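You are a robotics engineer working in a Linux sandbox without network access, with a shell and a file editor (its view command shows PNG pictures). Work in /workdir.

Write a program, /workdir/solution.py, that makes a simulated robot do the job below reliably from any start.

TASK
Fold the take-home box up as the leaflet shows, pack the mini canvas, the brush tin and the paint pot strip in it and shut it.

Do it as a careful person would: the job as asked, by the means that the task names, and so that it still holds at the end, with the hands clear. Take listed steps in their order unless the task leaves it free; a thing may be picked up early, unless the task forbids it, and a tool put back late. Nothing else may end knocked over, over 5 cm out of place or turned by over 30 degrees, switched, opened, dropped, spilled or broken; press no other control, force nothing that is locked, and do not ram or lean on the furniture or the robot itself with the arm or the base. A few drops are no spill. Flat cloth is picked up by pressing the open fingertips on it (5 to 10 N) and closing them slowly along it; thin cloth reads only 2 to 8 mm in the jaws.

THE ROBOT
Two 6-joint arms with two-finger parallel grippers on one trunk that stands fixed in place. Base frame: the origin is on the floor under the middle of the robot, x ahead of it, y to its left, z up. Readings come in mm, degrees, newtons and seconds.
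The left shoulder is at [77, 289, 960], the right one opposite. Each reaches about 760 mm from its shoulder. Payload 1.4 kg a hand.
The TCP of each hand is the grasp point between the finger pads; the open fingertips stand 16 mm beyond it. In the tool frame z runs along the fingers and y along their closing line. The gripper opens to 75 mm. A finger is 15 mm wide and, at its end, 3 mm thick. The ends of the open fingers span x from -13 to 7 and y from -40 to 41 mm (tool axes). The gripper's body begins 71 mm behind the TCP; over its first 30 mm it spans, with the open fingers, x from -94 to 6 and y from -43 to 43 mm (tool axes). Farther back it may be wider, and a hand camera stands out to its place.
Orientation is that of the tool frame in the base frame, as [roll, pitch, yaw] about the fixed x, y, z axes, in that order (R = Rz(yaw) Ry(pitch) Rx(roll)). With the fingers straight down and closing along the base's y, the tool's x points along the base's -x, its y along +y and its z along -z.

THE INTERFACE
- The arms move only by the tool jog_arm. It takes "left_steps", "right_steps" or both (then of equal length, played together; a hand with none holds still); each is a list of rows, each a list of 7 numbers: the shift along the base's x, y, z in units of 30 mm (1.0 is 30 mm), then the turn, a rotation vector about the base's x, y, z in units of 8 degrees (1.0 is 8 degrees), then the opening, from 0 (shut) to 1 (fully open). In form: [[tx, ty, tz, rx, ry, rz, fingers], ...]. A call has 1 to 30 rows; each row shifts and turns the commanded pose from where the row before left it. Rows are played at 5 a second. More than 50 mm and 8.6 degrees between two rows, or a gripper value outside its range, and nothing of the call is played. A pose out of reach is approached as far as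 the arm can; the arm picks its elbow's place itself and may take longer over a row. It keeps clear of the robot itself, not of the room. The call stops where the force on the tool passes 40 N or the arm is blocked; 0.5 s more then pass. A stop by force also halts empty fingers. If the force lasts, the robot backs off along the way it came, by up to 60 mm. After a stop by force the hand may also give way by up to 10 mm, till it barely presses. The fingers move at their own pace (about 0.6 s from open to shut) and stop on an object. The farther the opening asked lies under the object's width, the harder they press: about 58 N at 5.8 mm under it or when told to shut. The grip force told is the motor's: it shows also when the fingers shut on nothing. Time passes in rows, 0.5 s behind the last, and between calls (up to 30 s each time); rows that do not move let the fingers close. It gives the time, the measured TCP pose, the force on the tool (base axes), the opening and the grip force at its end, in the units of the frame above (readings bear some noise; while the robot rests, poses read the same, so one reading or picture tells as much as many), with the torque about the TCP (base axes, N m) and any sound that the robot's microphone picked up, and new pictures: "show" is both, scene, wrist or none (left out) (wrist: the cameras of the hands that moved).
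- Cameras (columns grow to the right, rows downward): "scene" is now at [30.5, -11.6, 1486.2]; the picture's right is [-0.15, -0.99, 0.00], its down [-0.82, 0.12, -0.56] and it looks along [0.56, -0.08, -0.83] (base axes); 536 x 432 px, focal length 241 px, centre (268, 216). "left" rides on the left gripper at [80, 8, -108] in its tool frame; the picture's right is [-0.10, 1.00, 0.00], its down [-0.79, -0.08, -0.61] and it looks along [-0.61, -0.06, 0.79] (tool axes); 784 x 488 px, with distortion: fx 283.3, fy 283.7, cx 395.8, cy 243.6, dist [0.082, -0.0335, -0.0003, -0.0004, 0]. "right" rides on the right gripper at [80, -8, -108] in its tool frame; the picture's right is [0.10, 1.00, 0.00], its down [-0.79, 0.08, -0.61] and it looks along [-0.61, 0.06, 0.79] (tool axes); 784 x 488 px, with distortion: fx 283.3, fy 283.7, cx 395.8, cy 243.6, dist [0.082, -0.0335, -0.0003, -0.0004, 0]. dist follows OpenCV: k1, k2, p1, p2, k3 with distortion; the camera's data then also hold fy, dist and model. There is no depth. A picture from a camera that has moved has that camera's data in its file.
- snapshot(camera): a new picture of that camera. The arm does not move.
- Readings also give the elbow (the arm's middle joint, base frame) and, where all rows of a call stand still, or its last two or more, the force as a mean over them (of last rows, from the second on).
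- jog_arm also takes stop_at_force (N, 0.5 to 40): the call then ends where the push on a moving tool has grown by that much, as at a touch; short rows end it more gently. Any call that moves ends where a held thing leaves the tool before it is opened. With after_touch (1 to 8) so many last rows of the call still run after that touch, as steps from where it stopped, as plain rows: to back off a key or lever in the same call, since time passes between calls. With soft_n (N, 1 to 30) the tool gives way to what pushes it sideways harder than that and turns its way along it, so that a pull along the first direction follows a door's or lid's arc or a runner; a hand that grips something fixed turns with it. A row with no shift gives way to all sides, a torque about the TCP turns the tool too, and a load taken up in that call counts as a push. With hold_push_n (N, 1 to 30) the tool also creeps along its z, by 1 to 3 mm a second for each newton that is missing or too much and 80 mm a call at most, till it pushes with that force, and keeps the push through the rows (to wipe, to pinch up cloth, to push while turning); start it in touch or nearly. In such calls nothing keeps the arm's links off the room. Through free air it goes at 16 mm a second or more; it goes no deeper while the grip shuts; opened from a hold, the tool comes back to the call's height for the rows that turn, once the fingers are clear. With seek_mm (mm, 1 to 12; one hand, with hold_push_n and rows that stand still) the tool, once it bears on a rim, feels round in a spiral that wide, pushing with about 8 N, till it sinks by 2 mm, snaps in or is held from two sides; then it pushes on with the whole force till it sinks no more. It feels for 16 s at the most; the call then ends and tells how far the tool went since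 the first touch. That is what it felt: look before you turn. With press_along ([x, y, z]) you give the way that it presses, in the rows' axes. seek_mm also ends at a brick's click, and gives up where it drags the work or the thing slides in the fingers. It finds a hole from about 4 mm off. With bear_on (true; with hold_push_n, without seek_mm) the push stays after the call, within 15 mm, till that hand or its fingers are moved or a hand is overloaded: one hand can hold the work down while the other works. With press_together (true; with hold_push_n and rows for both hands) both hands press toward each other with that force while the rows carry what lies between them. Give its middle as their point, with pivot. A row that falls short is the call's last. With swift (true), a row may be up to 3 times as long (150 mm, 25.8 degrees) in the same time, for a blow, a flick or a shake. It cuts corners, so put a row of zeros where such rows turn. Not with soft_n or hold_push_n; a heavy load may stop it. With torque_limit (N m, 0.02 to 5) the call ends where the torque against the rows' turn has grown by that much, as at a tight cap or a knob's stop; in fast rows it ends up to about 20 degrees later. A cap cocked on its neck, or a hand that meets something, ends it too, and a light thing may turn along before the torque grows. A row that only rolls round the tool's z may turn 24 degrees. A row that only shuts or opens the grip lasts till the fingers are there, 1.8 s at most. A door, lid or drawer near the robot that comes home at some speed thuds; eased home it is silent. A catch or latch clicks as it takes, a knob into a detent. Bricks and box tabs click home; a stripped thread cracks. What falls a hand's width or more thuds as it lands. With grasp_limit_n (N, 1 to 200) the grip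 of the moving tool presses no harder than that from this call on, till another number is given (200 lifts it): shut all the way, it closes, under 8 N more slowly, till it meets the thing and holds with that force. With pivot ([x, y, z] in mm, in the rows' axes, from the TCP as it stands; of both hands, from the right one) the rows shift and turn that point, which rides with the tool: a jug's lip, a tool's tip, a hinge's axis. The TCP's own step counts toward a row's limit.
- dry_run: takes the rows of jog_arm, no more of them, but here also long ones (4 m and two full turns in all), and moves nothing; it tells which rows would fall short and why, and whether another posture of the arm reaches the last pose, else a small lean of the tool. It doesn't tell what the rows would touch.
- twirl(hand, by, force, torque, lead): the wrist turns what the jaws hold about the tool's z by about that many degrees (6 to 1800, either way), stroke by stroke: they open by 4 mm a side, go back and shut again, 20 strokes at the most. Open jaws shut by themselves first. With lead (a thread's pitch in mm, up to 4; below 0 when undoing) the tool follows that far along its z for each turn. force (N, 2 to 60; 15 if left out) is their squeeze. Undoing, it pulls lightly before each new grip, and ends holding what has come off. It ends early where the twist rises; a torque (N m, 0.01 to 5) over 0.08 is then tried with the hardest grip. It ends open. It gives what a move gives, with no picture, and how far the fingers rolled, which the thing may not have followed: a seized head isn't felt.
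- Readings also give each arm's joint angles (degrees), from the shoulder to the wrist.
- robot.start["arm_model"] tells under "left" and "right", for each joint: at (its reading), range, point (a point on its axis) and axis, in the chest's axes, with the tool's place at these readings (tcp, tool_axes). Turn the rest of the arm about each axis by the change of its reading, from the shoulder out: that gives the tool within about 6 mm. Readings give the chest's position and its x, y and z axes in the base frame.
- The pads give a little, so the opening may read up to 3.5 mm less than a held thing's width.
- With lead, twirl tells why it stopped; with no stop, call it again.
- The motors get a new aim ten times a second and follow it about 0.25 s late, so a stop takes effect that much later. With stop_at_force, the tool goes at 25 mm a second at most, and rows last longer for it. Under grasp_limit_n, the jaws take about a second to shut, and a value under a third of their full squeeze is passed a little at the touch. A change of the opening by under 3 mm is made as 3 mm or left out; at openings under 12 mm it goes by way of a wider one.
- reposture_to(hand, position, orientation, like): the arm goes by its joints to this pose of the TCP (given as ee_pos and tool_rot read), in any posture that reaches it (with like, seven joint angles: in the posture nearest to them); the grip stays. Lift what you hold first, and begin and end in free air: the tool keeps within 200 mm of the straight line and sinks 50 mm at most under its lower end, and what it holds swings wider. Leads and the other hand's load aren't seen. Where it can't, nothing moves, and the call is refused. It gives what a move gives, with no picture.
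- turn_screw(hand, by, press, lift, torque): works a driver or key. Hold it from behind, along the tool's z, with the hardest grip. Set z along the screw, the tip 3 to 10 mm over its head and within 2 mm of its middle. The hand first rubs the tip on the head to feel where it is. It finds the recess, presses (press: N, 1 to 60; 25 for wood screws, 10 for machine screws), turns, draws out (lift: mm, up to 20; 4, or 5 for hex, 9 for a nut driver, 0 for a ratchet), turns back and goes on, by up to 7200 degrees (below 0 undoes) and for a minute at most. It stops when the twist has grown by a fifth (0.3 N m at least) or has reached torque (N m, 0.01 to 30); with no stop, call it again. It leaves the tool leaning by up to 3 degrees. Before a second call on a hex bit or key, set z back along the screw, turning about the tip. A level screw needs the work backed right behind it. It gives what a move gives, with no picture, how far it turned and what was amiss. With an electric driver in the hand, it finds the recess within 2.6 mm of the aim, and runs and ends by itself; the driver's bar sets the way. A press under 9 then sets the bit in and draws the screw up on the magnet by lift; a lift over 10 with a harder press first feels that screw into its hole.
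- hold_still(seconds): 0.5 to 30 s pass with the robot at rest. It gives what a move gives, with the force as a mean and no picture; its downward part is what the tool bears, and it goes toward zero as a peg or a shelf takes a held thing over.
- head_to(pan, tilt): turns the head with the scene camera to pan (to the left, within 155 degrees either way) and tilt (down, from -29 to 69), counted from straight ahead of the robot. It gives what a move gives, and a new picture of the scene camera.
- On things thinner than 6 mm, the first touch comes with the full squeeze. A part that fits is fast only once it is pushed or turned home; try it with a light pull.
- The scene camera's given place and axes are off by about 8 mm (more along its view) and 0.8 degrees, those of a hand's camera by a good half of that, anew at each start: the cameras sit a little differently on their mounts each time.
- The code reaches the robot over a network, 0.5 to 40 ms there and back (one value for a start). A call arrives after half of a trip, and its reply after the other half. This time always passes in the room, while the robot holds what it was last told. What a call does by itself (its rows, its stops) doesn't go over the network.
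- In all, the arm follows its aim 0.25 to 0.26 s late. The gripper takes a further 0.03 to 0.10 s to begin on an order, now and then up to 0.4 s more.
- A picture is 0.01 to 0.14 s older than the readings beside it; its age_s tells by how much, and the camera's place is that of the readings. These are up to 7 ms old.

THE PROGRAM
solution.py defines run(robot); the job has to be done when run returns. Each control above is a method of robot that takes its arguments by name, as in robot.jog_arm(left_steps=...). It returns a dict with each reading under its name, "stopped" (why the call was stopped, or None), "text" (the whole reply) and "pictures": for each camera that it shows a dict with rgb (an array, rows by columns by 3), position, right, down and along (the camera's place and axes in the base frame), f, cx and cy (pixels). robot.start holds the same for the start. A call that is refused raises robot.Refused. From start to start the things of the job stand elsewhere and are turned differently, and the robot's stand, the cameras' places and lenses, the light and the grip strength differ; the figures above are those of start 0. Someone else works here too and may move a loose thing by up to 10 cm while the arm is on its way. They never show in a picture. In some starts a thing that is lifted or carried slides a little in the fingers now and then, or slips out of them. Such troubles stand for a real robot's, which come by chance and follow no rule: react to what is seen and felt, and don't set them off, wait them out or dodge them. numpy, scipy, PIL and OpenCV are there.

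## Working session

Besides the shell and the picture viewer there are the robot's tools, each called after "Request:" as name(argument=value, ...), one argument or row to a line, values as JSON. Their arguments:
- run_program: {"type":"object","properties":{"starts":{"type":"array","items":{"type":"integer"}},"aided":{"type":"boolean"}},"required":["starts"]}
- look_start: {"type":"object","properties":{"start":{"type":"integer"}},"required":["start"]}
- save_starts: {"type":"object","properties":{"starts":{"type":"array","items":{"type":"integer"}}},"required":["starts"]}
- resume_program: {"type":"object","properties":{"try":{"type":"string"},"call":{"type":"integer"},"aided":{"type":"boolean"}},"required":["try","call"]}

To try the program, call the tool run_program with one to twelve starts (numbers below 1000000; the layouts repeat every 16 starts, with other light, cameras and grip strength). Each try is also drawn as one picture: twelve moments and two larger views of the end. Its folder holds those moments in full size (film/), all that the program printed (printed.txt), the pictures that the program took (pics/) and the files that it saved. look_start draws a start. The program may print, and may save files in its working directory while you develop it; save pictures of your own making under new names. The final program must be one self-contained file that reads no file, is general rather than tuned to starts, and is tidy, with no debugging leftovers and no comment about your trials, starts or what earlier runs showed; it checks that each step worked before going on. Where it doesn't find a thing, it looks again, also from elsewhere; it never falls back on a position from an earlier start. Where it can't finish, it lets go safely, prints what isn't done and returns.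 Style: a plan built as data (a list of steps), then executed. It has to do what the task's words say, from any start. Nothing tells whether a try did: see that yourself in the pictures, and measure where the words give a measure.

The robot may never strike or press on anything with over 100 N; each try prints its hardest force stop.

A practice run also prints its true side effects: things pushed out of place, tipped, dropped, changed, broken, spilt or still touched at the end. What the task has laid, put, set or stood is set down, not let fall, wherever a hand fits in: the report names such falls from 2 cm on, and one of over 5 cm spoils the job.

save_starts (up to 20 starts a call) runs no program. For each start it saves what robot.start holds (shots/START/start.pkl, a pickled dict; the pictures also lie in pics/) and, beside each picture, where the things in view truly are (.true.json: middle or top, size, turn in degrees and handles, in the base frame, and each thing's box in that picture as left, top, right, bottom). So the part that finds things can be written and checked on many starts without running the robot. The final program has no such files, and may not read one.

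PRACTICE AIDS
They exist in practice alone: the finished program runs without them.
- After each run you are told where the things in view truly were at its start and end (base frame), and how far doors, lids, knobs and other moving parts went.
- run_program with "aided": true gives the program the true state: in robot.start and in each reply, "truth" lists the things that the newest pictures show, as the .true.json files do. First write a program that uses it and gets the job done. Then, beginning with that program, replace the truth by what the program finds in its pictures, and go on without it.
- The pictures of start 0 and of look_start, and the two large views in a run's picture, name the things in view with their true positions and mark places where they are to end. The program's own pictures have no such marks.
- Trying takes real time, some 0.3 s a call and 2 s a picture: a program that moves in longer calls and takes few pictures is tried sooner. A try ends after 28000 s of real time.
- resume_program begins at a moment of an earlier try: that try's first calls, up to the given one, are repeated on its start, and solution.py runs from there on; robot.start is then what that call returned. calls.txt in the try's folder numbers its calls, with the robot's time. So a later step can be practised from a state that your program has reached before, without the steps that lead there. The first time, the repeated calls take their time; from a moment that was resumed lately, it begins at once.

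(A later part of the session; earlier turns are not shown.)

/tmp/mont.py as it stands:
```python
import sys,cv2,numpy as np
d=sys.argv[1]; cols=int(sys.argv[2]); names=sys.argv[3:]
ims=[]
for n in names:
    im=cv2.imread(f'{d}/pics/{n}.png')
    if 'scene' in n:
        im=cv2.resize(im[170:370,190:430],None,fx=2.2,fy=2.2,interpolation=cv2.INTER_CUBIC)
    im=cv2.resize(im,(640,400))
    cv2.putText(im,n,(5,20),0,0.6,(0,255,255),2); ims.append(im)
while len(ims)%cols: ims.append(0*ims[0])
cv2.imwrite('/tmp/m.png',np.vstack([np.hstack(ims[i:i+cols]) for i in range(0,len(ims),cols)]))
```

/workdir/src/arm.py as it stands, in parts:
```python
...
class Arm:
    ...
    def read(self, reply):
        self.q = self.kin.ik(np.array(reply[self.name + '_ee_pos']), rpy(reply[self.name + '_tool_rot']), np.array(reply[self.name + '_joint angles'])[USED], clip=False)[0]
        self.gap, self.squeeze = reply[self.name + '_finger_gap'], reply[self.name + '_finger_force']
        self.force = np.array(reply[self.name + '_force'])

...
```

```bash
cd /workdir/src; cat things.py; cat spy.py mock.py; cat ../runs/091_start48/log.txt | cut -c1-220
```

```text
ITEMS = {'mini canvas': (70.0, 50.0, 16.0), 'brush tin': (100.0, 36.0, 16.0), 'paint pot strip': (112.0, 26.0, 18.0)}

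def footprint(name):
    return np.array([(-1, -1), (1, -1), (1, 1), (-1, 1)]) * ITEMS[name][:2] / 2

def outline(name, place):
    """The corners of a thing that lies at (x, y, yaw)."""
    return footprint(name) @ rot(Z, place[2])[:2, :2].T + place[:2]

def apart(many, one):
    """How far each of many like rectangles lies from another one."""
    axes = np.array([unit(r[i] - r[i + 1]) * s for r in (many[0], one) for i in (0, 1) for s in (1, -1)]).T
    return ((many @ axes).min(1) - (one @ axes).max(0)).max(1)

def item_likeness(view, name):
    """For each pixel: 1 where it looks like the item's top, -1 where it looks like table or card."""
    red, yellow = view.red, view.yellow
    light = blurred(view.cam.rgb.min(2), 0.5 * view.fine)
    plain = (view.warmth < 0.17) & (np.abs(red) < 0.2) & (yellow > -0.2)
    white = np.clip((light / np.percentile(light[view.cam.mask == 0], 97) - 0.55) / 0.3, 0, 1) * plain
    teal = np.clip(-red / 0.3 - 0.3, 0, 1) * (yellow > -0.3) * blurred(view.cam.rgb[..., 1], 0.5 * view.fine)
    teal = np.minimum(teal / max(60, np.percentile(teal[teal > 20], 70) if (teal > 20).any() else 0), 1)
    if name == 'brush tin':
        score = 2 * np.maximum(teal, 0.5 * white) - 1
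    elif name == 'mini canvas':
        score = 1.5 * white + 0.5 * plain - 1
    else:
        paint = (red > 0.45) | (yellow > 0.75) | (yellow < -0.2)
        score = np.maximum(1.2 * white + 0.8 * plain, 2 * paint) - 1
    return (score * (view.cam.mask == 0)).astype(np.float32)

def find_item(view, name, near=None, span=130, floor=0.0):
    """An item's place (x, y, yaw), or None."""
    likeness, height = item_likeness(view, name), ITEMS[name][2] + floor
    low, high = ((170, -450), (750, 520)) if near is None else (near[:2] - span - 70, near[:2] + span + 70)
    grid = table_grid(3.0, height, low, high)
    score, *place = best_match(view.cam.warp(grid, blurred(likeness, 1.2 / view.pixel)), grid, [footprint(name)], range(0, 180, 6), 9)
    if score < 0.55:
        return None
    grid = table_grid(1.0, height, np.array(place[:2]) - 80, np.array(place[:2]) + 80)
    return np.array(best_match(view.cam.warp(grid, likeness), grid, [footprint(name)], place[2] + np.arange(-6, 6.1, 1), 5)[1:])

def line_steps(values, seen, band):
    """For each row of a map, the greatest change in its values across a nearly level line through that row."""
    rows, cols = np.indices(seen.shape).astype(np.float32)
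    both = np.dstack([values * seen[..., None], seen]).astype(np.float32)
    steps = []
    for slope in np.arange(-0.1, 0.101, 0.01):
        sheared = cv2.remap(both, cols, rows + np.float32(slope) * (cols - seen.shape[1] / 2), cv2.INTER_LINEAR)
        bands = cv2.blur(sheared, (1, band), anchor=(0, 0))
        weight = bands[band:, :, -1:] * bands[:-band, :, -1:]
        level = bands[..., :-1] / (bands[..., -1:] + 1e-6)
        steps.append(np.linalg.norm(((level[band:] - level[:-band]) * weight).sum(1) / (weight.sum(1) + 10), axis=1))
    return np.pad(np.max(steps, 0), (band, 0))

def first_line(steps, least, within=1):
    """The first row at which the steps peak above the least (or a better one soon after), or else the last row."""
    peaks = np.nonzero((steps > least) & (steps >= np.roll(steps, -1)))[0]
    return peaks[0] + steps[peaks[0]:peaks[0] + within].argmax() if len(peaks) else len(steps) - 1

def find_table(view, box, items):
    """The free part of the table: x of its near edge, x of the things that stand at its back, y of its left end."""
    grid, spots = table_grid(4.0), np.array(list(items.values()))
    x, y = grid[:, 0, 0], grid[0, :, 1]
    layers = (view.warmth, np.log(view.cam.rgb[..., 1] + 8.0), view.card, view.cam.mask)
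    warmth, light, card, hidden = (view.cam.warp(grid, a.astype(np.float32)) for a in layers)
    covered = (card > 0.5) | (hidden > 0) | (np.linalg.norm(grid[..., None, :2] - spots[:, :2], axis=-1).min(-1) < 60)
    seen = 1 - grown(covered, 2)
    rows, cols = x < spots[:, 0].min(), (y > box.place[1] - 250) & (y < spots[:, 1].max() + 40)
    near = x[rows][::-1][first_line(line_steps(warmth[rows][::-1, cols, None], seen[rows][::-1, cols], 4), 0.1, 9)]
    rows, cols = (x > near + 20) & (x < near + 300), y > spots[:, 1].max()
    looks = np.dstack([1.5 * warmth, light])[rows][:, cols].transpose(1, 0, 2)
    end = y[cols][first_line(line_steps(looks, seen[rows][:, cols].T, 3), 0.065)]
    standing = cv2.erode(((warmth < 0.15) & ~covered & (grid[..., 0] > near + 240)).astype(np.uint8), np.ones((9, 17), np.uint8))
    standing = standing[:, (y > box.place[1] - 300) & (y < box.place[1] + 350)].sum(1) > 5
    return near, x[standing.argmax()] - 16 if standing.any() else x[-1], end
import pickle, os, base64, zlib, traceback
np.set_printoptions(suppress=True, precision=1, linewidth=200)
NAMES = {'right side': 'sideN', 'left side': 'sideF', 'right front ear': 'fearN', 'left front ear': 'fearF', 'right back ear': 'bearN', 'left back ear': 'bearF', 'front wall': 'front', 'wall top': 'top', 'inner wall': 'inner', 'back wall': 'back', 'lid': 'lid', 'lid flap': 'flap', 'right lid wing': 'wingN', 'left lid wing': 'wingF'}
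class Spy:
    """dev only: logs every call."""
    def __init__(self, robot):
        self.robot, self.start, self.Refused = robot, robot.start, robot.Refused
        self.log, self.n, self.truth, self.rig, self.job, self.told = [], 0, {}, None, None, {}
        self.see(robot.start)
    def see(self, r):
        for t in r.get('truth', []) or []:
            self.truth[t['name'].replace('take-home box ', '')] = dict(t, n=self.n)
    def __getattr__(self, name):
        f = getattr(self.robot, name)
        def call(**kw):
            if vars(self).get('time', 0) > globals().get('CAP', 1e9): raise SystemError('time cap')
            r = f(**kw)
            self.n += 1
            self.see(r)
            self.time = r.get('time_s', self.__dict__.get('time', 0))
            extra = [l[:60] for l in r['text'].split('\n') if not l.startswith(('time_s', 'left_', 'right_', 'chest', 'head', 'left joints', 'right joints', 'truth', 'taken', 'stop'))]
            if r['stopped'] or extra: print('   !', self.n, (r['stopped'] or '')[:70], *extra)
            d = {k: v for k, v in r.items() if k != 'text'}
            d.update(n=self.n, call=name, kw=kw, pictures={c: {k: v for k, v in p.items() if k != 'rgb'} for c, p in (r.get('pictures') or {}).items()})
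            if self.rig is not None:
                d['arms'] = {h: dict(goal=a.goal.copy(), side=a.side.copy(), q_cmd=a.q_cmd.copy(), error=a.error.copy(), fix=a.fix.copy(), mount_t=a.mount_t.copy(), q=a.q.copy(), gap=a.gap, load=a.load.copy()) for h, a in self.rig.arm.items()}
            if getattr(self.job, 'box', None) is not None:
                d['box'] = (self.job.box.place.copy(), dict(self.job.box.angle))
            self.log.append(d)
            return r
        return call
    def ckpt(self, name):
        st = dict(n=self.n, clicks=self.rig.clicks, truth=self.truth, offset=self.__dict__.get('offset'), job={k: (vars(v) if k == 'box' else v) for k, v in vars(self.job).items() if k not in ('rig', 'views')}, arms={h: {k: (vars(v) if k == 'kin' else v) for k, v in vars(a).items() if k != 'backdrop'} for h, a in self.rig.arm.items()})
        pickle.dump(st, open(f'ck_{name}.pkl', 'wb'))
        print('CKPT', name, self.n, end=' ')
    def save(self):
        pickle.dump(self.log, open('log.pkl', 'wb'))
    def angles(self):
        return {v: self.truth[k]['now'] for k, v in NAMES.items() if k in self.truth}
    def state(self, full=False):
        if 'take-home box' not in self.truth: return ''
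        b = self.truth['take-home box']
        a = self.angles()
        a['box'] = np.array([*b['centre'], b['yaw'] % 360, b['tilt']], float)
        old = {} if full else self.told
        new = {k: v for k, v in a.items() if np.abs(v - old.get(k, 0)).max() > 1.2}
        old.update(new)
        return ' '.join(f"{k}={','.join(f'{x:.0f}' for x in np.atleast_1d(v))}" for k, v in new.items())

def begin(robot):
    spy = Spy(robot)
    if 'RESUME' in globals() and 'MOCK' not in globals():
        st = min((pickle.loads(zlib.decompress(base64.b64decode(r))) for r in RESUME), key=lambda st: sum(np.abs(st['arms'][h]['q'] - np.array(robot.start[h + '_joint angles'])[USED]).sum() for h in HANDS))
        rig = Rig.__new__(Rig); rig.robot, rig.reply, rig.arm, rig.clicks = spy, robot.start, {}, st.get('clicks', 0)
        for h, v in st['arms'].items():
            a = Arm.__new__(Arm); vars(a).update(v)
            k = Kin.__new__(Kin); vars(k).update(v['kin']); a.kin = k
            rig.arm[h] = a
        spy.n = st['n']; spy.truth = {**st['truth'], **spy.truth}; spy.offset = st['offset']
    else:
        rig = Rig(spy)
    spy.rig = rig
    return spy, rig, st if 'RESUME' in globals() and 'MOCK' not in globals() else None
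import os,pickle,sys,time,json,numpy as np
os.makedirs('/tmp/mock',exist_ok=True); os.chdir('/tmp/mock')
def mock(S,verbose):
    G={'__name__':'x'}; exec(compile(open('/workdir/solution.py').read(),'solution.py','exec'),G)
    st=pickle.load(open(f'/workdir/shots/{S}/start.pkl','rb'))
    TR={}
    for cam in ('scene','left','right'): TR.update({t['name']:t for t in json.load(open(f'/workdir/shots/{S}/pics/000_{cam}.true.json'))['things']})
    T=[0.0]
    class Fake:
        start=st; Refused=Exception
        def __getattr__(self,n):
            def f(**k):
                rows=len(k.get('left_steps') or k.get('right_steps') or [])
                T[0]+=0.2*rows+0.5*(rows>0)+k.get('seconds',0)
                return dict({a:b for a,b in st.items() if a!='truth'},stopped=None,text='time_s',left_finger_force=10,right_finger_force=10)
            return f
    def take(self,reply):
        self.reply=reply
        for a in self.arm.values(): a.q=a.goal+a.flex(a.goal,a.load); a.gap=max(a.opening,2.5); a.squeeze=10
    W=G['Worker']; G['Rig'].take=take; G['Rig'].settle=lambda *a,**k: False
    NEAR={0:364,1:292,2:352,3:225,4:225,5:256,6:192,7:250,8:215,9:292,10:196,11:260,12:264,13:240,14:360,15:240}
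    def survey(self):
        self.park('left','right'); b=TR['take-home box']; self.box=G['Box'](*b['centre'][:2],b['yaw']%360)
        self.items={n:np.array([*TR[n]['centre'][:2],TR[n]['yaw']]) for n in G['ITEMS']}
        self.near=NEAR[S]; self.back=self.near+365; self.end=b['centre'][1]+600
    def look(self,*hands,**k): self.box.angle.update(self.fast()); self.watch(*[h for h in hands if h not in self.busy])
    def reg(self,h,*a,**k): self.rig.arm[h].seen=self.rig.arm[h].seen or [0]; return True
    class V: cam=type('C',(),dict(rgb=np.zeros((488,784,3),np.uint8)))
    W.survey,W.look,W.register=survey,look,reg
    W.view=lambda *a,**k: V; W.find_items=W.confirm=lambda *a,**k: None; W.holds=lambda *a: True
    W.tell=lambda self,tag,*a,**k: verbose and tag.startswith(('stroke','rolled')) and print('  ',tag)
    G['Rig'].picture=lambda *a: V.cam
    G['find_item']=lambda view,name,near,*a: np.array(near,float)
    W.lay_straight=lambda self: self.place(self.station()[0],G['WORK_Y'],self.station()[1])
    J=G['Job']
    def after(name,fn):
        f=getattr(J,name)
        def g(self,*a): f(self,*a); fn(self,*a)
        g.__name__=name; setattr(J,name,g)
    def gl(self,h,**l):
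        for n in l: a=self.box.angle[n]=39 if l[n][0]<30 else 67 if l[n][0]<50 else 77; return a
    W.glance=gl
    pass

    sh=J.shove
    def shove(self,paths,*a,**k):
        sh(self,paths,*a,**k)
        if k.get('check') is False:
            n=min(self.items,key=lambda n: np.linalg.norm(self.items[n][:2]-list(paths.values())[0][0][:2])); self.items[n][:2]=list(paths.values())[0][-1][:2]; print('   shoved',n)
    J.shove=shove
    after('tuck',lambda self,n,rest: self.box.angle.update({n:rest-(10 if self.box.angle['front']<70 else 0)}))
    after('bend_top',lambda self: self.box.angle.update(top=46))
    after('raise_front',lambda self: self.box.angle.update(front=90))
    after('bear_down',lambda self: setattr(self.rig,'clicks',2))
    G['find_tips']=G['Arm'].refit=lambda *a: None
    G['PLAN'][:]=[s._replace(action=getattr(G['Job'],{'survey':'survey'}.get(s.action.__name__,s.action.__name__))) for s in G['PLAN']]
    G['Spy'].ckpt=lambda *a,**k: None; G['Spy'].save=lambda s: None; G['Spy'].state=lambda *s: ''
    G['MOCK']=True
    BOX={'body':([-94,-43,-150],[6,43,-71]),'cam':([62,-22,-126],[98,22,-92]),'wrist':([-84,-40,-270],[-4,40,-150]),'fing':([-64,-23,-71],[7,23,-45])}
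    JOB=[]; WORST={}
    init=W.__init__
    def ini(self,*a): init(self,*a); JOB.append(self)
    W.__init__=ini
    def pts(lo,hi,n=4): return np.stack(np.meshgrid(*[np.linspace(a,b,n) for a,b in zip(lo,hi)]),-1).reshape(-1,3)
    def dist(P,lo,hi): return np.linalg.norm(np.maximum(0,np.maximum(lo-P,P-hi)),axis=1).min()
    def note(k,d):
        if d<10:
            import inspect
            f=sys._getframe(); names=[]
            while f and f.f_code.co_name!='perform':
                if f.f_code.co_filename=='solution.py': names.append(f.f_code.co_name)
                f=f.f_back
            k=k+('/'.join(names[::-1][1:4]),)
        if d<WORST.get(k,1e9): WORST[k]=d
    play=G['Rig'].play
    def pl(self,paths,**k):
        j=JOB[0]; O={}
        if j.box is None or os.environ.get('FAST'): return play(self,paths,**k)
        for name,(R,t) in j.box.world_frames().items():
            poly=np.array(G['PANELS'][name][3],float)
            P=np.concatenate([np.linspace(a,b,10) for a,b in zip(poly,np.roll(poly,-1,0))])
            O[name]=np.c_[P,np.full(len(P),1.4)]@R.T+t
        n=max(len(p) for p in paths.values())
        for i in list(range(0,n,3))+[n-1]:
            S_={}
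            for h,a in self.arm.items():
                q,g=(paths[h][min(i,len(paths[h])-1)][:2]) if h in paths else (a.goal,a.opening)
                S_[h]=(*a.true(q,0*q),g)
            for h in paths:
                p,R,g=S_[h]; po,Ro,_=S_['left' if h=='right' else 'right']
                for part,(lo,hi) in BOX.items():
                    lo,hi=np.array(lo,float),np.array(hi,float)
                    if part=='fing': lo[1]-=g/2; hi[1]+=g/2
                    Wp=pts(lo,hi)@R.T+p
                    note((h[0],part,'table'),Wp[:,2].min()-730)
                    note((h[0],part,'BACK'),np.maximum(j.back+0.3*(Wp[:,2]-730)-Wp[:,0],Wp[:,2]-1000).min()-10)
                    if Wp[:,2].min()<990:
                        for name,P in O.items(): note((h[0],part,name),dist((P-p)@R,lo,hi)+6)
                    if np.linalg.norm(p-po)<400:
                        for o,(l2,h2) in BOX.items(): note((h[0],part,'other-'+o),dist((Wp-po)@Ro,np.array(l2),np.array(h2))-15)
        return play(self,paths,**k)
    G['Rig'].play=pl
    def report(step):
        w=sorted((d,k) for k,d in WORST.items() if d<10)[:3]; WORST.clear()
        if w: print('  near:',step.what[:28],[(' '.join(k),round(d)) for d,k in w])
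    G['AFTER']=report
    import io,contextlib
    t=time.time(); text=io.StringIO()
    with contextlib.redirect_stdout(text): G['run'](Fake())
    L=[l for l in text.getvalue().split('\n') if l and not l.startswith('END') and not l.startswith('==')]
    L=[l for i,l in enumerate(L) if l not in L[:i]]
    return '\n'.join(L+[f'mock {S}: sim {T[0]:.0f}s cpu {time.time()-t:.1f}s'])
if __name__=='__main__':
    from multiprocessing import Pool
    os.environ['OMP_NUM_THREADS']='1'
    S=[int(a) for a in sys.argv[1:]] or [3]
    print('\n'.join(Pool(2).starmap(mock,[(s,bool(os.environ.get('V'))) for s in S])))
== find the blank and the things to pack t=0
2 table 356.0 732.0 350.0 [254|97%] off=0.0,0.0,0.0  box=492,-295,731,171,0
== find the hands t=3
4 mount [  83.3    7.6 -113. ] was [  80.5    7.5 -106.9] 
5 aim [225|99%] l 2.9,-3.4,1.8,-19.2,-16.8,0.8 
6 mount [  74.6   -8.  -103.6] was [  81.3   -8.2 -108.9] 
7 aim [158|68%] r -0.9,-3.6,1.1,-25.7,9.7,3.0 
== make room t=7
10 sight paint pot strip [-2. -2.  0.] 
10 carry left (0, 8, 0, 0) to [406. 216.  84.] at 500,8,84 true 495,9,739,84 
15 grip l 49,-296,6 e=-0,-0,-0/0,0,-0 F=-3,1,-1 g=0.3/0 
20 sight paint pot strip None 
23 left it at 568,48,84 true 561,47,739,82 
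34 lag [12.  5.] 
35 lag [17.  2.] 
36 lag [16.  3.] 
42 dragged right 16 at 636,-42,127 true 636,-44,738,129 
44 sight paint pot strip [-1. -2. -2.] 
44 carry left (0, 0, -8, 0) to [406. 216.  84.] at 567,46,82 true 561,47,739,82 
48 grip l -9,-343,1 e=2,1,-6/-0,-0,-0 F=3,-1,2 g=24.1/22 
   ! 50 stopped in row 5 (left hand): the held thing left the tool; the comman
56 sight paint pot strip None 
59 left it at 732,125,93 true 549,88,742,79 
70 lag [ 5. -3.] 
Traceback (most recent call last):
  File "solution.py", line 2237, in dev
    perform(job, step)
    ~~~~~~~^^^^^^^^^^^
  File "solution.py", line 2067, in perform
    step.action(job, *step.args)
    ~~~~~~~~~~~^^^^^^^^^^^^^^^^^
  File "solution.py", line 1430, in make_room
    self.shift(name, self.items[name][:2], self.front_place()[1] + 268)
    ~~~~~~~~~~^^^^^^^^^^^^^^^^^^^^^^^^^^^^^^^^^^^^^^^^^^^^^^^^^^^^^^^^^
  File "solution.py", line 1386, in shift
    self.drag(name, 80 * unit(base - start[:2]))
    ~~~~~~~~~^^^^^^^^^^^^^^^^^^^^^^^^^^^^^^^^^^^
  File "solution.py", line 1400, in drag
    self.shove({h: [top + np.r_[beyond * out, 0], top + np.r_[by, 0]]}, 14, 6, check=False)
    ~~~~~~~~~~^^^^^^^^^^^^^^^^^^^^^^^^^^^^^^^^^^^^^^^^^^^^^^^^^^^^^^^^^^^^^^^^^^^^^^^^^^^^^
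  File "solution.py", line 1229, in shove
    self.rig.move({h: [end] * 2 for h, end in ends.items()}, speed=8)
    ~~~~~~~~~~~~~^^^^^^^^^^^^^^^^^^^^^^^^^^^^^^^^^^^^^^^^^^^^^^^^^^^^
  File "solution.py", line 792, in move
    ok = self.play({h: path + path[-1:] * (n - len(path)) for h, path in paths.items()}, **options)
  File "solution.py", line 764, in play
    self.take(self.robot.jog_arm(**args, **options))
              ~~~~~~~~~~~~~~~~~~^^^^^^^^^^^^^^^^^^^
  File "solution.py", line 2123, in call
    if vars(self).get('time', 0) > globals().get('CAP', 1e9): raise SystemError('time cap')
                                                              ^^^^^^^^^^^^^^^^^^^^^^^^^^^^^
SystemError: time cap
FAILED make room: SystemError('time cap') [] t=116
real 03:39:15 - 03:42:11
```

```bash
cd /workdir/runs; python3 - <<'P'
import glob,re,collections,datetime as D
R=collections.defaultdict(list)
for f in sorted(glob.glob('0[6-9]*_start*/log.txt')):
    t=open(f).read()
    m=re.search(r'real (\S+) - (\S+)',t); e=re.findall(r' t=(\d+)',t)
    if not m or not e: continue
    a,b=[D.datetime.strptime(x,'%H:%M:%S') for x in m.groups()]
    d=(b-a).seconds; e=[int(x) for x in e]; 
    s=[x for x in e if x>0]; span=e[-1]-(0 if e[0]==0 and (len(s)==0 or s[0]<60) else s[0])
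    R[f[:3]].append((d,span))
for k,v in R.items():
    if max(d for d,s in v)>600: print(k,len(v),' '.join(f'{d}/{s}={d/max(s,1):.1f}' for d,s in v[:12]))
P
head -c 900 090_start51/calls.txt; ls 090_start51 | head -30; ls 090_start51/pics | wc -l; cat ../src/arm.py | sed -n 150,359p
```

```text
082 10 1378/667=2.1 2467/824=3.0 1841/925=2.0 2262/1053=2.1 1883/903=2.1 1960/864=2.3 2961/1350=2.2 2229/680=3.3 1723/647=2.7 3905/2002=2.0
083 12 234/176=1.3 2946/1505=2.0 2744/1501=1.8 2474/1321=1.9 785/405=1.9 2549/1372=1.9 1007/524=1.9 2281/1240=1.8 1091/530=2.1 2510/1340=1.9 2875/1496=1.9 777/432=1.8
084 7 329/231=1.4 3355/1561=2.1 3413/1560=2.2 8/3=2.7 2973/1321=2.3 3406/1447=2.4 3489/1560=2.2
090 10 375/269=1.4 4339/1945=2.2 3317/1291=2.6 3517/1443=2.4 3954/1634=2.4 3819/1542=2.5 3400/1336=2.5 3812/1658=2.3 3528/1432=2.5 3289/1325=2.5
1 2.8 s jog_arm
2 2.8 s snapshot
3 6.3 s jog_arm
4 6.3 s snapshot
5 6.4 s snapshot
6 6.7 s snapshot
7 6.7 s snapshot
8 9.4 s jog_arm
9 11.4 s jog_arm
10 11.4 s snapshot
11 13.6 s jog_arm
12 14.9 s jog_arm
13 16.8 s jog_arm
14 19.4 s jog_arm
15 20.5 s jog_arm
16 23.1 s jog_arm
17 24.4 s jog_arm
18 26.1 s jog_arm
19 27.5 s jog_arm
20 29.4 s jog_arm
21 30.6 s jog_arm
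22 31.5 s jog_arm
23 32.9 s jog_arm
24 32.9 s snapshot
25 34.0 s jog_arm
26 36.2 s jog_arm
27 36.2 s snapshot
28 38.3 s jog_arm
29 39.6 s jog_arm
30 41.6 s jog_arm
31 44.1 s jog_arm
32 45.3 s jog_arm
33 48.8 s jog_arm
34 50.2 s jog_arm
35 52.1 s jog_arm
36 53.5 s jog_arm
37 55.4 s jog_arm
38 56.6 s jog_arm
39 57.5 s jog_arm
40 58.8 s jog_arm
41 58.9 s snapshot
42 60.0 s jog_arm
43 62.7 s jog_arm
44 65.7 s jog_arm
45 65.7 s snapshot
46 67.8 s jog_arm
47 69.1 s jog_arm
48 70.4 s jog_arm
49 72.2 s jog_arm
50 73.9 s jog_arm
51 75.0calls.txt
ck_10.pkl
ck_11.pkl
ck_12.pkl
ck_13.pkl
ck_14.pkl
ck_15.pkl
ck_16.pkl
ck_17.pkl
ck_18.pkl
ck_19.pkl
ck_20.pkl
ck_21.pkl
ck_22.pkl
ck_23.pkl
ck_24.pkl
ck_25.pkl
ck_26.pkl
ck_3.pkl
ck_4.pkl
ck_5.pkl
ck_6.pkl
ck_7.pkl
ck_8.pkl
ck_9.pkl
ck_l.pkl
ck_u.pkl
film
film.png
log.pkl
422
        white = [np.linalg.inv(np.linalg.cholesky(2 * o[5] + UNMODELLED)) for o in obs]
        def res(e):
            return np.concatenate([w @ self.miss(o, e) for o, w in zip(obs, white)] + [(e - ERROR_MEAN) / ERROR_SIZE])
        e = self.error
        for _ in range(2):
            r = res(e)
            J = np.stack([(res(e + 0.01 * d) - r) / 0.01 for d in np.eye(len(e))], 1)
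            w = np.r_[1 / np.sqrt(1 + (r[:-len(e)] / 2) ** 2), np.ones(len(e))]
            e = e - np.linalg.solve(J.T @ (J * w[:, None]), J.T @ (w * r))
        self.error = e

FINGER_PARTS = [
    [(7, 0, 16), (7, 1.6, 16), (-3, 0, 16), (-3, 1.6, 16), (7, 0, -4), (7, 5, -4), (-23, 0, -4), (-23, 5, -4)],
    [(7, 0, -4), (7, 5, -4), (-23, 0, -4), (-23, 5, -4), (7, 0, -45), (7, 23, -45), (-64, 0, -45), (-64, 23, -45)],
    [(7, 0, -45), (7, 24, -45), (-64, 0, -45), (-64, 24, -45), (7, 0, -66), (7, 27, -66), (-80, 0, -66), (-80, 27, -66)],
    [(8, -40, -60), (8, 27, -60), (-80, -40, -60), (-80, 27, -60), (8, -40, -72), (8, 27, -72), (-80, -40, -72), (-80, 27, -72)],
]
BODY_PART = [(x, y, z) for x in (8, -94) for y in (-45, 45) for z in (-70, -150)]

HAND_HULL = np.array(BODY_PART + [(x, y, z) for x, z in ((102, -88), (102, -130), (-4, -270), (-84, -270)) for y in (-30, 30)], float)

def hand_parts(gap):
    parts = [(np.array(part, float) + [0, gap / 2, 0]) * [1, s, 1] for part in FINGER_PARTS for s in (1, -1)]
    return parts + [np.array(BODY_PART, float)]

def finger_points(gap):
    """Points on the fingers' outer edges, from the place between their tips."""
    return np.array([(x, s * (gap / 2 + np.interp(d, [0, 20, 61], [2.6, 6, 24])), -d) for d in range(0, 62, 2) for x in (5, -5 - d) for s in (1, -1)])

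def hand_mask(cam, p, R, parts, grow):
    mask = np.zeros(cam.rgb.shape[:2], np.uint8)
    for part in parts:
        uv = cam.project(part @ R.T + p)
        cv2.fillConvexPoly(mask, cv2.convexHull(np.clip(uv, -3000, 3000).astype(np.int32)), 1)
    return cv2.dilate(mask, np.ones((2 * grow + 1,) * 2, np.uint8))

def between(a, b, s):
    return a[0] + s * (b[0] - a[0]), from_rotvec(s * rotvec(b[1] @ a[1].T)) @ a[1]

class Rig:
    def __init__(self, robot):
        self.robot = robot
        self.reply = robot.start
        self.arm = {h: Arm(robot.start, h) for h in HANDS}
        self.clicks = 0

    def take(self, reply):
        self.reply = reply
        self.clicks += sum(line.count('click') for line in reply['text'].split('\n') if line.startswith('heard'))
        for arm in self.arm.values():
            arm.read(reply)

    def joint_path(self, arm, way, speed):
        """way: list of (p, R[, opening[, wrench]]); gives joint goals, openings and wrenches, one for each row."""
        pose, q, opening, load, out = arm.true(arm.goal, 0 * arm.goal), arm.goal, arm.opening, arm.load, []
        for p, R, *rest in way:
            new = rest[0] if rest and rest[0] is not None else opening
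            wrench = rest[1] if len(rest) > 1 else np.zeros(6)
            n = int(np.ceil(max(0.1, np.linalg.norm(p - pose[0]) / speed, np.linalg.norm(rotvec(R @ pose[1].T)) / min(6.0, 2 + speed / 5), np.linalg.norm(wrench[:3] - load[:3]) / 6)))
            for i in range(1, n + 1):
                q, miss = arm.solve(*between(pose, (p, R), i / n), q)
                if miss > 1 or arm.margin(q) < -4:
                    raise Trouble(f'the {arm.name} hand cannot reach {np.round(p)} {np.round(q)}')
                push = load + (wrench - load) * i / n
                out.append((q, new, arm.bearable(q, push)))
            pose, opening, load = (p, R), new, wrench
        return out

    def play(self, paths, show=None, from_reading=False, **options):
        n = max(len(path) for path in paths.values())
        rows, aims = {h: [] for h in paths}, {h: [self.arm[h].cmd] for h in paths}
        for i in range(n):
            steps = {}
            for h, path in paths.items():
                arm = self.arm[h]
                q, arm.opening, arm.load = path[min(i, len(path) - 1)]
                arm.side = np.clip(arm.side + (q - arm.goal) / 0.05, -1, 1)
                if from_reading:
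                    off = q + arm.flex(q, arm.load) - arm.q + arm.error[15:21] * arm.side
                    arm.side = np.where(np.abs(off) > 0.15, np.sign(off), arm.side)
                arm.goal = q
                lead = np.where(arm.side > 0, arm.up, -arm.down) * arm.side * arm.drag(q) + arm.error[15:21] * arm.side
                arm.q_cmd = np.clip(q + lead + arm.yielding(q, arm.load), arm.kin.range[:, 0] + 0.4, arm.kin.range[:, 1] - 0.4)
                p, R = arm.kin.fk(arm.q_cmd)
                steps[h] = np.r_[(p - arm.cmd[0]) / 30, rotvec(R @ arm.cmd[1].T) / 8]
                arm.cmd = (p, R)
            k = int(np.ceil(max(0.1, *(max(np.linalg.norm(s[:3]) / 1.6, np.linalg.norm(s[3:]) / 1.05) for s in steps.values()))))
            for h, s in steps.items():
                rows[h] += [[*map(float, s / k), float(np.clip(self.arm[h].opening / 75, 0, 1))]] * k
                aims[h] += [between(aims[h][-1], self.arm[h].cmd, (j + 1) / k) for j in range(k)]
        n = len(rows[h])
        for i in range(0, n, 30):
            args = {h + '_steps': r[i:i + 30] for h, r in rows.items()}
            if show and i + 30 >= n:
                args['show'] = show
            self.take(self.robot.jog_arm(**args, **options))
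            short = re.search(r'(\w+) hand out of reach.*?row (\d+).*?short by ([\d.]+) mm', self.reply['text'])
            if short and not self.reply['stopped']:
                for h, aim in aims.items():
                    before, after = aim[i + int(short[2]) - 1:][:2]
                    missing = float(short[3]) * (h == short[1]) / (np.linalg.norm(after[0] - before[0]) + 1e-6)
                    self.arm[h].cmd, self.arm[h].astray = between(before, after, max(0, 1 - missing)), True
            if short or self.reply['stopped']:
                self.recover(paths)
                return False
        return True

    def recover(self, moved):
        """A stop sets both hands' aims to where they are; a hand that only held something takes up its push again."""
        for h, arm in self.arm.items():
            if self.reply['stopped']:
                arm.cmd, arm.astray = arm.kin.fk(arm.q), False
            if h in moved:
                arm.goal, arm.q_cmd, arm.side, arm.load = arm.q.copy(), arm.q.copy(), np.zeros(6), np.zeros(6)
        for h, arm in self.arm.items():
            if h not in moved and self.reply['stopped']:
                self.play({h: [(arm.goal, arm.opening, arm.load * s) for s in (0.25, 0.5, 0.75, 1)]})

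    def move(self, ways, speed=30, settle=0, **options):
        paths = {h: self.joint_path(self.arm[h], way, speed) for h, way in ways.items()}
        for h in ways:
            self.arm[h].extra = np.zeros(3)
        n = max(len(path) for path in paths.values()) + (4 if settle else 0)
        ok = self.play({h: path + path[-1:] * (n - len(path)) for h, path in paths.items()}, **options)
        for n in range(settle if ok else 0):
            if not self.settle(list(ways), 3.0 if n else 1.2):
                break
        return ok

    def follow(self, h, way, most, speed=8, within=3.0, tries=4):
        """Follows waypoints against an uncertain load, adding the more push the more the hand lags; gives the last lag."""
        arm = self.arm[h]
        for p, R, opening, wrench in way:
            lever = np.vstack([np.eye(3), np.cross(R @ TIP, np.eye(3)).T])
            for _ in range(tries):
                extra = arm.extra / max(1, np.linalg.norm(arm.extra) / most)
                path = self.joint_path(arm, [(p, R, opening, wrench + lever @ extra)], speed)
                self.play({h: path + path[-1:]}, from_reading=True)
                lag = p + R @ TIP - arm.tip()
                give = np.stack([(arm.kin.jac(arm.goal) @ arm.yielding(arm.goal, w))[:3] for w in lever.T], 1)
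                arm.extra = extra + 0.55 * np.linalg.solve(give + 0.3 * np.eye(3), lag)
                if np.linalg.norm(lag) < within:
                    break
        return lag

    def swing(self, goals):
        """Moves hands through free air by their joints; goals: hand -> (p, R, opening)."""
        paths = {}
        for h, (p, R, opening, *_) in goals.items():
            arm = self.arm[h]
            arm.fix = np.zeros(6)
            q = arm.reach(p, R)
            if q is None or arm.margin(q) < 0.5:
                raise Trouble(f'the {h} hand cannot reach {np.round(p)} {q}')
            (p0, R0), (p1, R1) = arm.kin.fk(arm.goal), arm.kin.fk(q)
            n = int(np.ceil(max(1, np.linalg.norm(p1 - p0) / 36, np.abs(q - arm.goal).max() / 7, np.linalg.norm(rotvec(R1 @ R0.T)) / 7)))
            paths[h] = [(arm.goal + (q - arm.goal) * min(1, i / n), opening, np.zeros(6)) for i in range(1, n + 3)]
        if self.play(paths):
            for arm in (self.arm[h] for h in goals if self.arm[h].astray):
                aim = arm.kin.fk(arm.q + arm.q_cmd - arm.goal - arm.error[15:21] * arm.side)
                arm.cmd, arm.astray = aim if np.linalg.norm(aim[0] - arm.cmd[0]) > 6 else arm.cmd, False

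    def go(self, h, p, R, *opening, **options):
        return self.move({h: [(np.array(p, float), R, *opening)]}, **options)

    def settle(self, hands, within):
        paths = {}
        for h in hands:
            arm = self.arm[h]
            lead = (arm.q_cmd - arm.q) / arm.drag(arm.q)
            arm.up += 0.7 * np.where(arm.side > 0.99, np.clip(lead, 0.2, 2.2) - arm.up, 0)
            arm.down += 0.7 * np.where(arm.side < -0.99, np.clip(lead, -2.2, -0.2) - arm.down, 0)
            want, have = arm.true(arm.goal, 0 * arm.goal), arm.true()
            if np.linalg.norm(want[0] - have[0]) > within:
                off = arm.goal - (arm.q - arm.error[15:21] * arm.side)
                arm.side = np.where(np.abs(off) > 0.12, np.sign(off), arm.side)
                paths[h] = [(arm.goal, arm.opening, arm.load)] * 4
        return bool(paths) and self.play(paths)

    def wait(self, seconds):
        self.take(self.robot.hold_still(seconds=seconds))

    def picture(self, name):
        pic = self.robot.snapshot(camera=name)['pictures'][name]
        return self.arm[name].camera(pic) if name in HANDS else Cam(pic)

def tool(along, camera_side):
    z = unit(along)
    x = unit(np.array(camera_side, float) - z * (z @ camera_side))
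    return np.c_[x, np.cross(z, x), z]

class Trouble(Exception):
    pass

def find_tips(cam, p, R, gap):
    out = []
    for s in (1, -1):
        u = cam.project(p + R @ [7, s * (gap / 2 + 1), 16])
        x0, y0 = int(u[0]) - 30, int(u[1]) - 35
        w = cv2.resize(cam.rgb[y0:y0 + 80, x0:x0 + 60, 0].astype(np.float32), None, fx=4, fy=4, interpolation=cv2.INTER_CUBIC)
        _, label = cv2.connectedComponents((w < (np.percentile(w, 3) + np.percentile(w, 70)) / 2).astype(np.uint8))
        if not label[-1].any():
            return None
        ys, xs = np.nonzero(label == np.bincount(label[-1][label[-1] > 0]).argmax())
        top = ys.min()
        out.append([x0 + (xs[(ys >= top + 2) & (ys < top + 6)].mean() + 0.5) / 4 - 0.5, y0 + top / 4 - 0.5])
    r = cam.ray(np.array(out)) @ R
    A, span = np.c_[r[0], -r[1]], np.array([0, gap + 2.0, 0])
    k = np.linalg.lstsq(A, span, rcond=None)[0]
    return np.array([7, 0, 13.2]) - (r[0] * k[0] + r[1] * k[1]) / 2 if np.linalg.norm(A @ k - span) < 3 else None
```

```bash
cd /workdir/runs; grep -l "left the tool" */log.txt | tr '\n' ' '; echo; for f in $(grep -l "left the tool" 0[789]*/log.txt); do echo "## $f"; grep -B2 -A2 "left the tool" $f | cut -c1-150 | head -12; done | head -90; ls 091_start48/pics | tail -12
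```

```text
079_start14/log.txt 079_start3/log.txt 079_start6/log.txt 080_start3/log.txt 081_start6/log.txt 082_start0/log.txt 082_start10/log.txt 082_start11/log.txt 082_start12/log.txt 082_start2/log.txt 082_start3/log.txt 082_start5/log.txt 082_start6/log.txt 082_start9/log.txt 083_start17/log.txt 083_start18/log.txt 083_start19/log.txt 083_start21/log.txt 083_start22/log.txt 083_start23/log.txt 083_start26/log.txt 083_start27/log.txt 084_start32/log.txt 084_start33/log.txt 084_start37/log.txt 084_start38/log.txt 084_start39/log.txt 090_start49/log.txt 090_start51/log.txt 090_start52/log.txt 090_start53/log.txt 090_start54/log.txt 090_start55/log.txt 090_start58/log.txt 090_start62/log.txt 091_start48/log.txt 
## 079_start14/log.txt
513 curl 180 l 14,-88,51 e=-4,-1,29/1,1,0 F=-1,2,9 g=16.1/25 front=80 top=70 inner=51
516 low l 15,-75,18 e=-3,6,6/1,1,0 F=-1,1,6 g=26.5/2 fearN=92 fearF=92 front=90 top=98 inner=56
   ! 517 stopped in row 3 (left hand): the held thing left the tool; the comman
   ! 521 stopped in row 3 (left hand): the held thing left the tool; the comman
   ! 523  heard: click, click
524 shut l 15,-84,16 e=-3,2,7/1,0,0 F=-5,3,13 g=8.7/54 sideN=89 sideF=89 fearN=90 fearF=90 top=81 inner=100
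## 079_start3/log.txt
415 curl 145 l 19,-85,17 e=1,-6,-11/-2,-0,0 F=3,-2,3 g=32.3/1 
417 curl 160 l 18,-82,17 e=0,1,-9/-1,1,-0 F=-3,5,-0 g=24.7/1 
   ! 418 stopped in row 4 (left hand): the held thing left the tool; the comman
420 curl 170 l 16,-88,17 e=0,0,-0/-0,0,-0 F=0,-0,-0 g=18.3/0 sideN=88 sideF=88 top=70 inner=105
422 curl 180 l 16,-86,18 e=-1,2,-4/0,0,0 F=-4,6,-0 g=10.9/7 inner=107
--
632 stroke flap from 9: [59 56  0  1] 
634 poor aim [39|17%] r -0.1,-0.2,-0.1,-0.1,-2.0,0.3 
   ! 639 stopped in row 11 (right hand): the held thing left the tool; the comm
640 top r -3,321,23 e=-0,0,0/-0,-0,0 F=1,-1,2 g=37.2/3 flap=75 wingF=58 box=372,-144,732,179,0
647 unexplained front 84 flap=41 wingF=73 box=374,-143,731,181,0
## 079_start6/log.txt
433 curl 180 l 16,-85,33 e=-2,3,11/1,0,1 F=-3,5,3 g=14.5/23 front=89 top=83 inner=82
436 low l 16,-79,13 e=-2,3,1/1,0,0 F=0,-1,3 g=25.7/1 top=87 inner=73
   ! 440 stopped in row 2 (left hand): the held thing left the tool; the comman
443 shut l 15,-86,13 e=-3,0,4/0,0,1 F=-1,-1,5 g=8.6/52 top=73 inner=108
453 unexplained front 90 sideN=80 sideF=79 fearN=84 fearF=86 front=52 top=48 inner=61
## 080_start3/log.txt
421 low l 20,-81,14 e=1,-0,-4/0,-0,-0 F=2,1,-2 g=27.2/1 top=85 inner=76
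CKPT c 421 424 ready l 20,-83,15 e=1,0,-5/0,-0,0 F=2,1,-4 g=20.5/4 inner=81
   ! 425 stopped in row 3 (left hand): the held thing left the tool; the comman
430 shut l 14,-87,27 e=-3,1,7/0,1,0 F=-4,5,-1 g=8.8/27 top=72 inner=108
433 iron 8 8 l 15,-87,17 e=-3,1,5/0,1,0 F=1,-1,11 g=9.5/10 top=75 inner=105
## 081_start6/log.txt
429 curl 160 l 16,-84,36 e=-2,-2,11/0,0,0 F=-0,4,5 g=23.8/2 sideN=89 sideF=89 fearN=90 fearF=90 front=88 top=89 inner=59
431 low l 18,-83,18 e=0,-2,-0/-0,-0,-0 F=1,1,4 g=27.1/1 top=94 inner=66
CKPT c 431    ! 432 stopped in row 4 (left hand): the held thing left the tool; the comman
434 ready l 18,-82,19 e=0,1,1/0,-0,0 F=2,-1,1 g=21.8/1 top=78 inner=83
439 shut l 17,-88,20 e=-1,-0,0/0,-0,1 F=0,-0,-0 g=8.8/29 front=90 top=72 inner=108
## 082_start0/log.txt
8 carry left (0, 8, 0, 0) to [414. 201.  84.] at 506,21,84 true 495,9,739,84 
13 grip l 51,-294,6 e=-0,0,0/-0,-0,0 F=2,-1,2 g=24.2/22 
   ! 14 stopped in row 3 (left hand): the held thing left the tool; the comman
   ! 15 stopped in row 1 (left hand): the held thing left the tool; the comman
21 sight paint pot strip [  3.   5. -11.] 
21 left it at 509,26,73 true 497,14,739,73 
--
478 aim [112|83%] r -0.1,0.4,0.1,-1.4,-0.9,-0.7 
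483 grip r -89,9,40 e=-3,-1,13/-1,1,1 F=1,-0,2 g=4.7/40 sideF=54 box=391,-175,731,183,0
   ! 484 stopped in row 11 (right hand): the held thing left the tool; the comm
   ! 489  heard: thud
492 unexplained inner 1 sideF=37 box=231,-311,40,328,164
## 082_start10/log.txt
73 stroke sideF from -1: [59 56  0  1] 
75 aim [112|100%] r -0.0,0.6,-0.0,3.3,-3.6,-0.4 
   ! 80 stopped in row 6 (right hand): the held thing left the tool; the comma
81 top r -99,1,15 e=-0,0,0/-0,0,-0 F=2,0,3 g=41.8/0 sideF=4 box=360,-168,731,185,0
89 look [200,235,33|85,96,100%] off=5.9,1.9,-0.5  box=357,-169,732,185,0
--
562 curl 160 l 15,-75,46 e=-3,6,21/3,-0,1 F=1,2,5 g=27.4/17 fearN=105 fearF=89 front=89 top=22 inner=99
567 low l 17,-73,43 e=-1,7,25/2,-0,0 F=1,-2,26 g=27.8/8 fearN=103 top=32 inner=92
   ! 568 stopped in row 10 (left hand): the held thing left the tool; the comma
574 shut l 14,-83,40 e=-4,5,20/1,1,1 F=-2,5,5 g=8.5/31 sideN=88 sideF=88 fearN=90 front=90 top=58 inner=120
576 ironed l 15,-83,1 e=-3,4,-11/1,0,1 F=-1,3,22 g=9.6/4 top=74 inner=106
--
## 082_start11/log.txt
330 stroke sideN from 28: [88. 44.  0.  1.] 
332 aim [143|97%] r -0.0,0.2,0.0,0.4,-0.2,0.2 
   ! 336 stopped in row 10 (right hand): the held thing left the tool; the comm
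337 top r 96,4,20 e=0,-0,0/-0,-0,-0 F=0,-1,2 g=47.3/2 sideN=66 box=412,-189,731,186,0
345 look [340,272,107|96,91,96%] off=-1.0,-1.3,0.6  sideN=36
## 082_start12/log.txt
   ! 593 stopped in row 2 (right hand): the force on the tool passed its limit 
595 curl 145 l 19,-84,3 e=-0,1,-0/0,0,0 F=-4,4,2 g=32.2/0 
   ! 596 stopped in row 4 (left hand): the held thing left the tool; the comman
598 curl 160 l 19,-82,3 e=-0,0,-0/0,-0,-0 F=-1,1,-0 g=23.8/7 top=88 inner=76
600 low l 18,-83,17 e=-0,-2,-1/-1,0,-0 F=2,-1,-2 g=24.1/2 top=90 inner=70
## 082_start2/log.txt
149 top r -78,1,20 e=-5,1,11/1,2,-1 F=3,2,23 g=43.7/10 sideF=76 box=390,-161,731,183,0
   ! 151 stopped in row 2 (right hand): the force on the tool passed its limit 
   ! 152 stopped in row 2 (right hand): the held thing left the tool; the comma
160 look [258,244,105|88,84,98%] off=2.7,1.2,0.5  sideF=51 box=394,-157,731,182,0
CKPT 7 160 == make the far side stand t=244
## 082_start3/log.txt
95 stroke sideF from -1: [59 56  0  1] 
97 aim [121|99%] r 0.1,0.4,0.1,4.2,-3.4,-0.0 
   ! 102 stopped in row 7 (right hand): the held thing left the tool; the comma
103 top r -99,-1,16 e=-0,0,0/0,0,-0 F=-0,-0,-1 g=42.4/0 sideF=6 box=363,-154,731,180,0
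111 look [232,222,73|95,98,99%] off=3.9,1.4,0.4  box=360,-154,731,180,0
--
566 aim [153|86%] r 0.5,0.1,0.1,1.1,-0.0,-0.6 
   ! 570 stopped in row 22 (right hand): the arm was blocked; the commanded pos
035_right.json
035_right.png
052_scene.json
052_scene.png
055_left.json
055_left.png
070_left.json
070_left.png
074_scene.json
074_scene.png
079_right.json
079_right.png
```

```bash
cd /workdir/runs; for f in 08[2-4]*/log.txt 09*/log.txt; do awk -v f=$f '/ carry /{c=1; buf=$0; next} c{buf=buf"\n"$0; if(/left the tool/)hit=1; if(/left it/){ if(hit) print "## " f "\n" buf; c=0; hit=0}}' $f; done | cut -c1-140 | head -70; echo; grep -c " carry " 090*/log.txt; cd /workdir/runs; python3 /tmp/mont.py 091_start48 2 052_scene 055_left 070_left 074_scene
```

```text
## 082_start0/log.txt
8 carry left (0, 8, 0, 0) to [414. 201.  84.] at 506,21,84 true 495,9,739,84 
13 grip l 51,-294,6 e=-0,0,0/-0,-0,0 F=2,-1,2 g=24.2/22 
   ! 14 stopped in row 3 (left hand): the held thing left the tool; the comman
   ! 15 stopped in row 1 (left hand): the held thing left the tool; the comman
21 sight paint pot strip [  3.   5. -11.] 
21 left it at 509,26,73 true 497,14,739,73 
## 082_start3/log.txt
711 carry left (0, -8, 0, 0) to [ 376. -120.  273.] at 421,240,3 true 417,246,738,3 
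715 grip l -50,-344,5 e=1,0,-1/0,0,0 F=-1,-1,5 g=35.3/23 
   ! 716 stopped in row 6 (left hand): the held thing left the tool; the comman
721 sight brush tin [  3.  -2. 169.] 
721 left it at 424,238,-8 true 420,245,738,172 
## 082_start5/log.txt
30 carry left (0, -8, 0, 180) to [472. 158. 133.] at 507,53,133 true 503,65,738,134 
35 grip l -115,-205,12 e=-2,0,6/-0,0,-0 F=6,-3,6 g=35.3/24 
   ! 37 stopped in row 9 (left hand): the held thing left the tool; the comman
43 sight brush tin None 
46 left it at 476,169,133 true 468,165,738,134 
## 091_start48/log.txt
44 carry left (0, 0, -8, 0) to [406. 216.  84.] at 567,46,82 true 561,47,739,82 
48 grip l -9,-343,1 e=2,1,-6/-0,-0,-0 F=3,-1,2 g=24.1/22 
   ! 50 stopped in row 5 (left hand): the held thing left the tool; the comman
56 sight paint pot strip None 
59 left it at 732,125,93 true 549,88,742,79 

090_start48/log.txt:1
090_start49/log.txt:5
090_start50/log.txt:2
090_start51/log.txt:6
090_start52/log.txt:5
090_start53/log.txt:6
090_start54/log.txt:4
090_start55/log.txt:6
090_start58/log.txt:4
090_start62/log.txt:3
```

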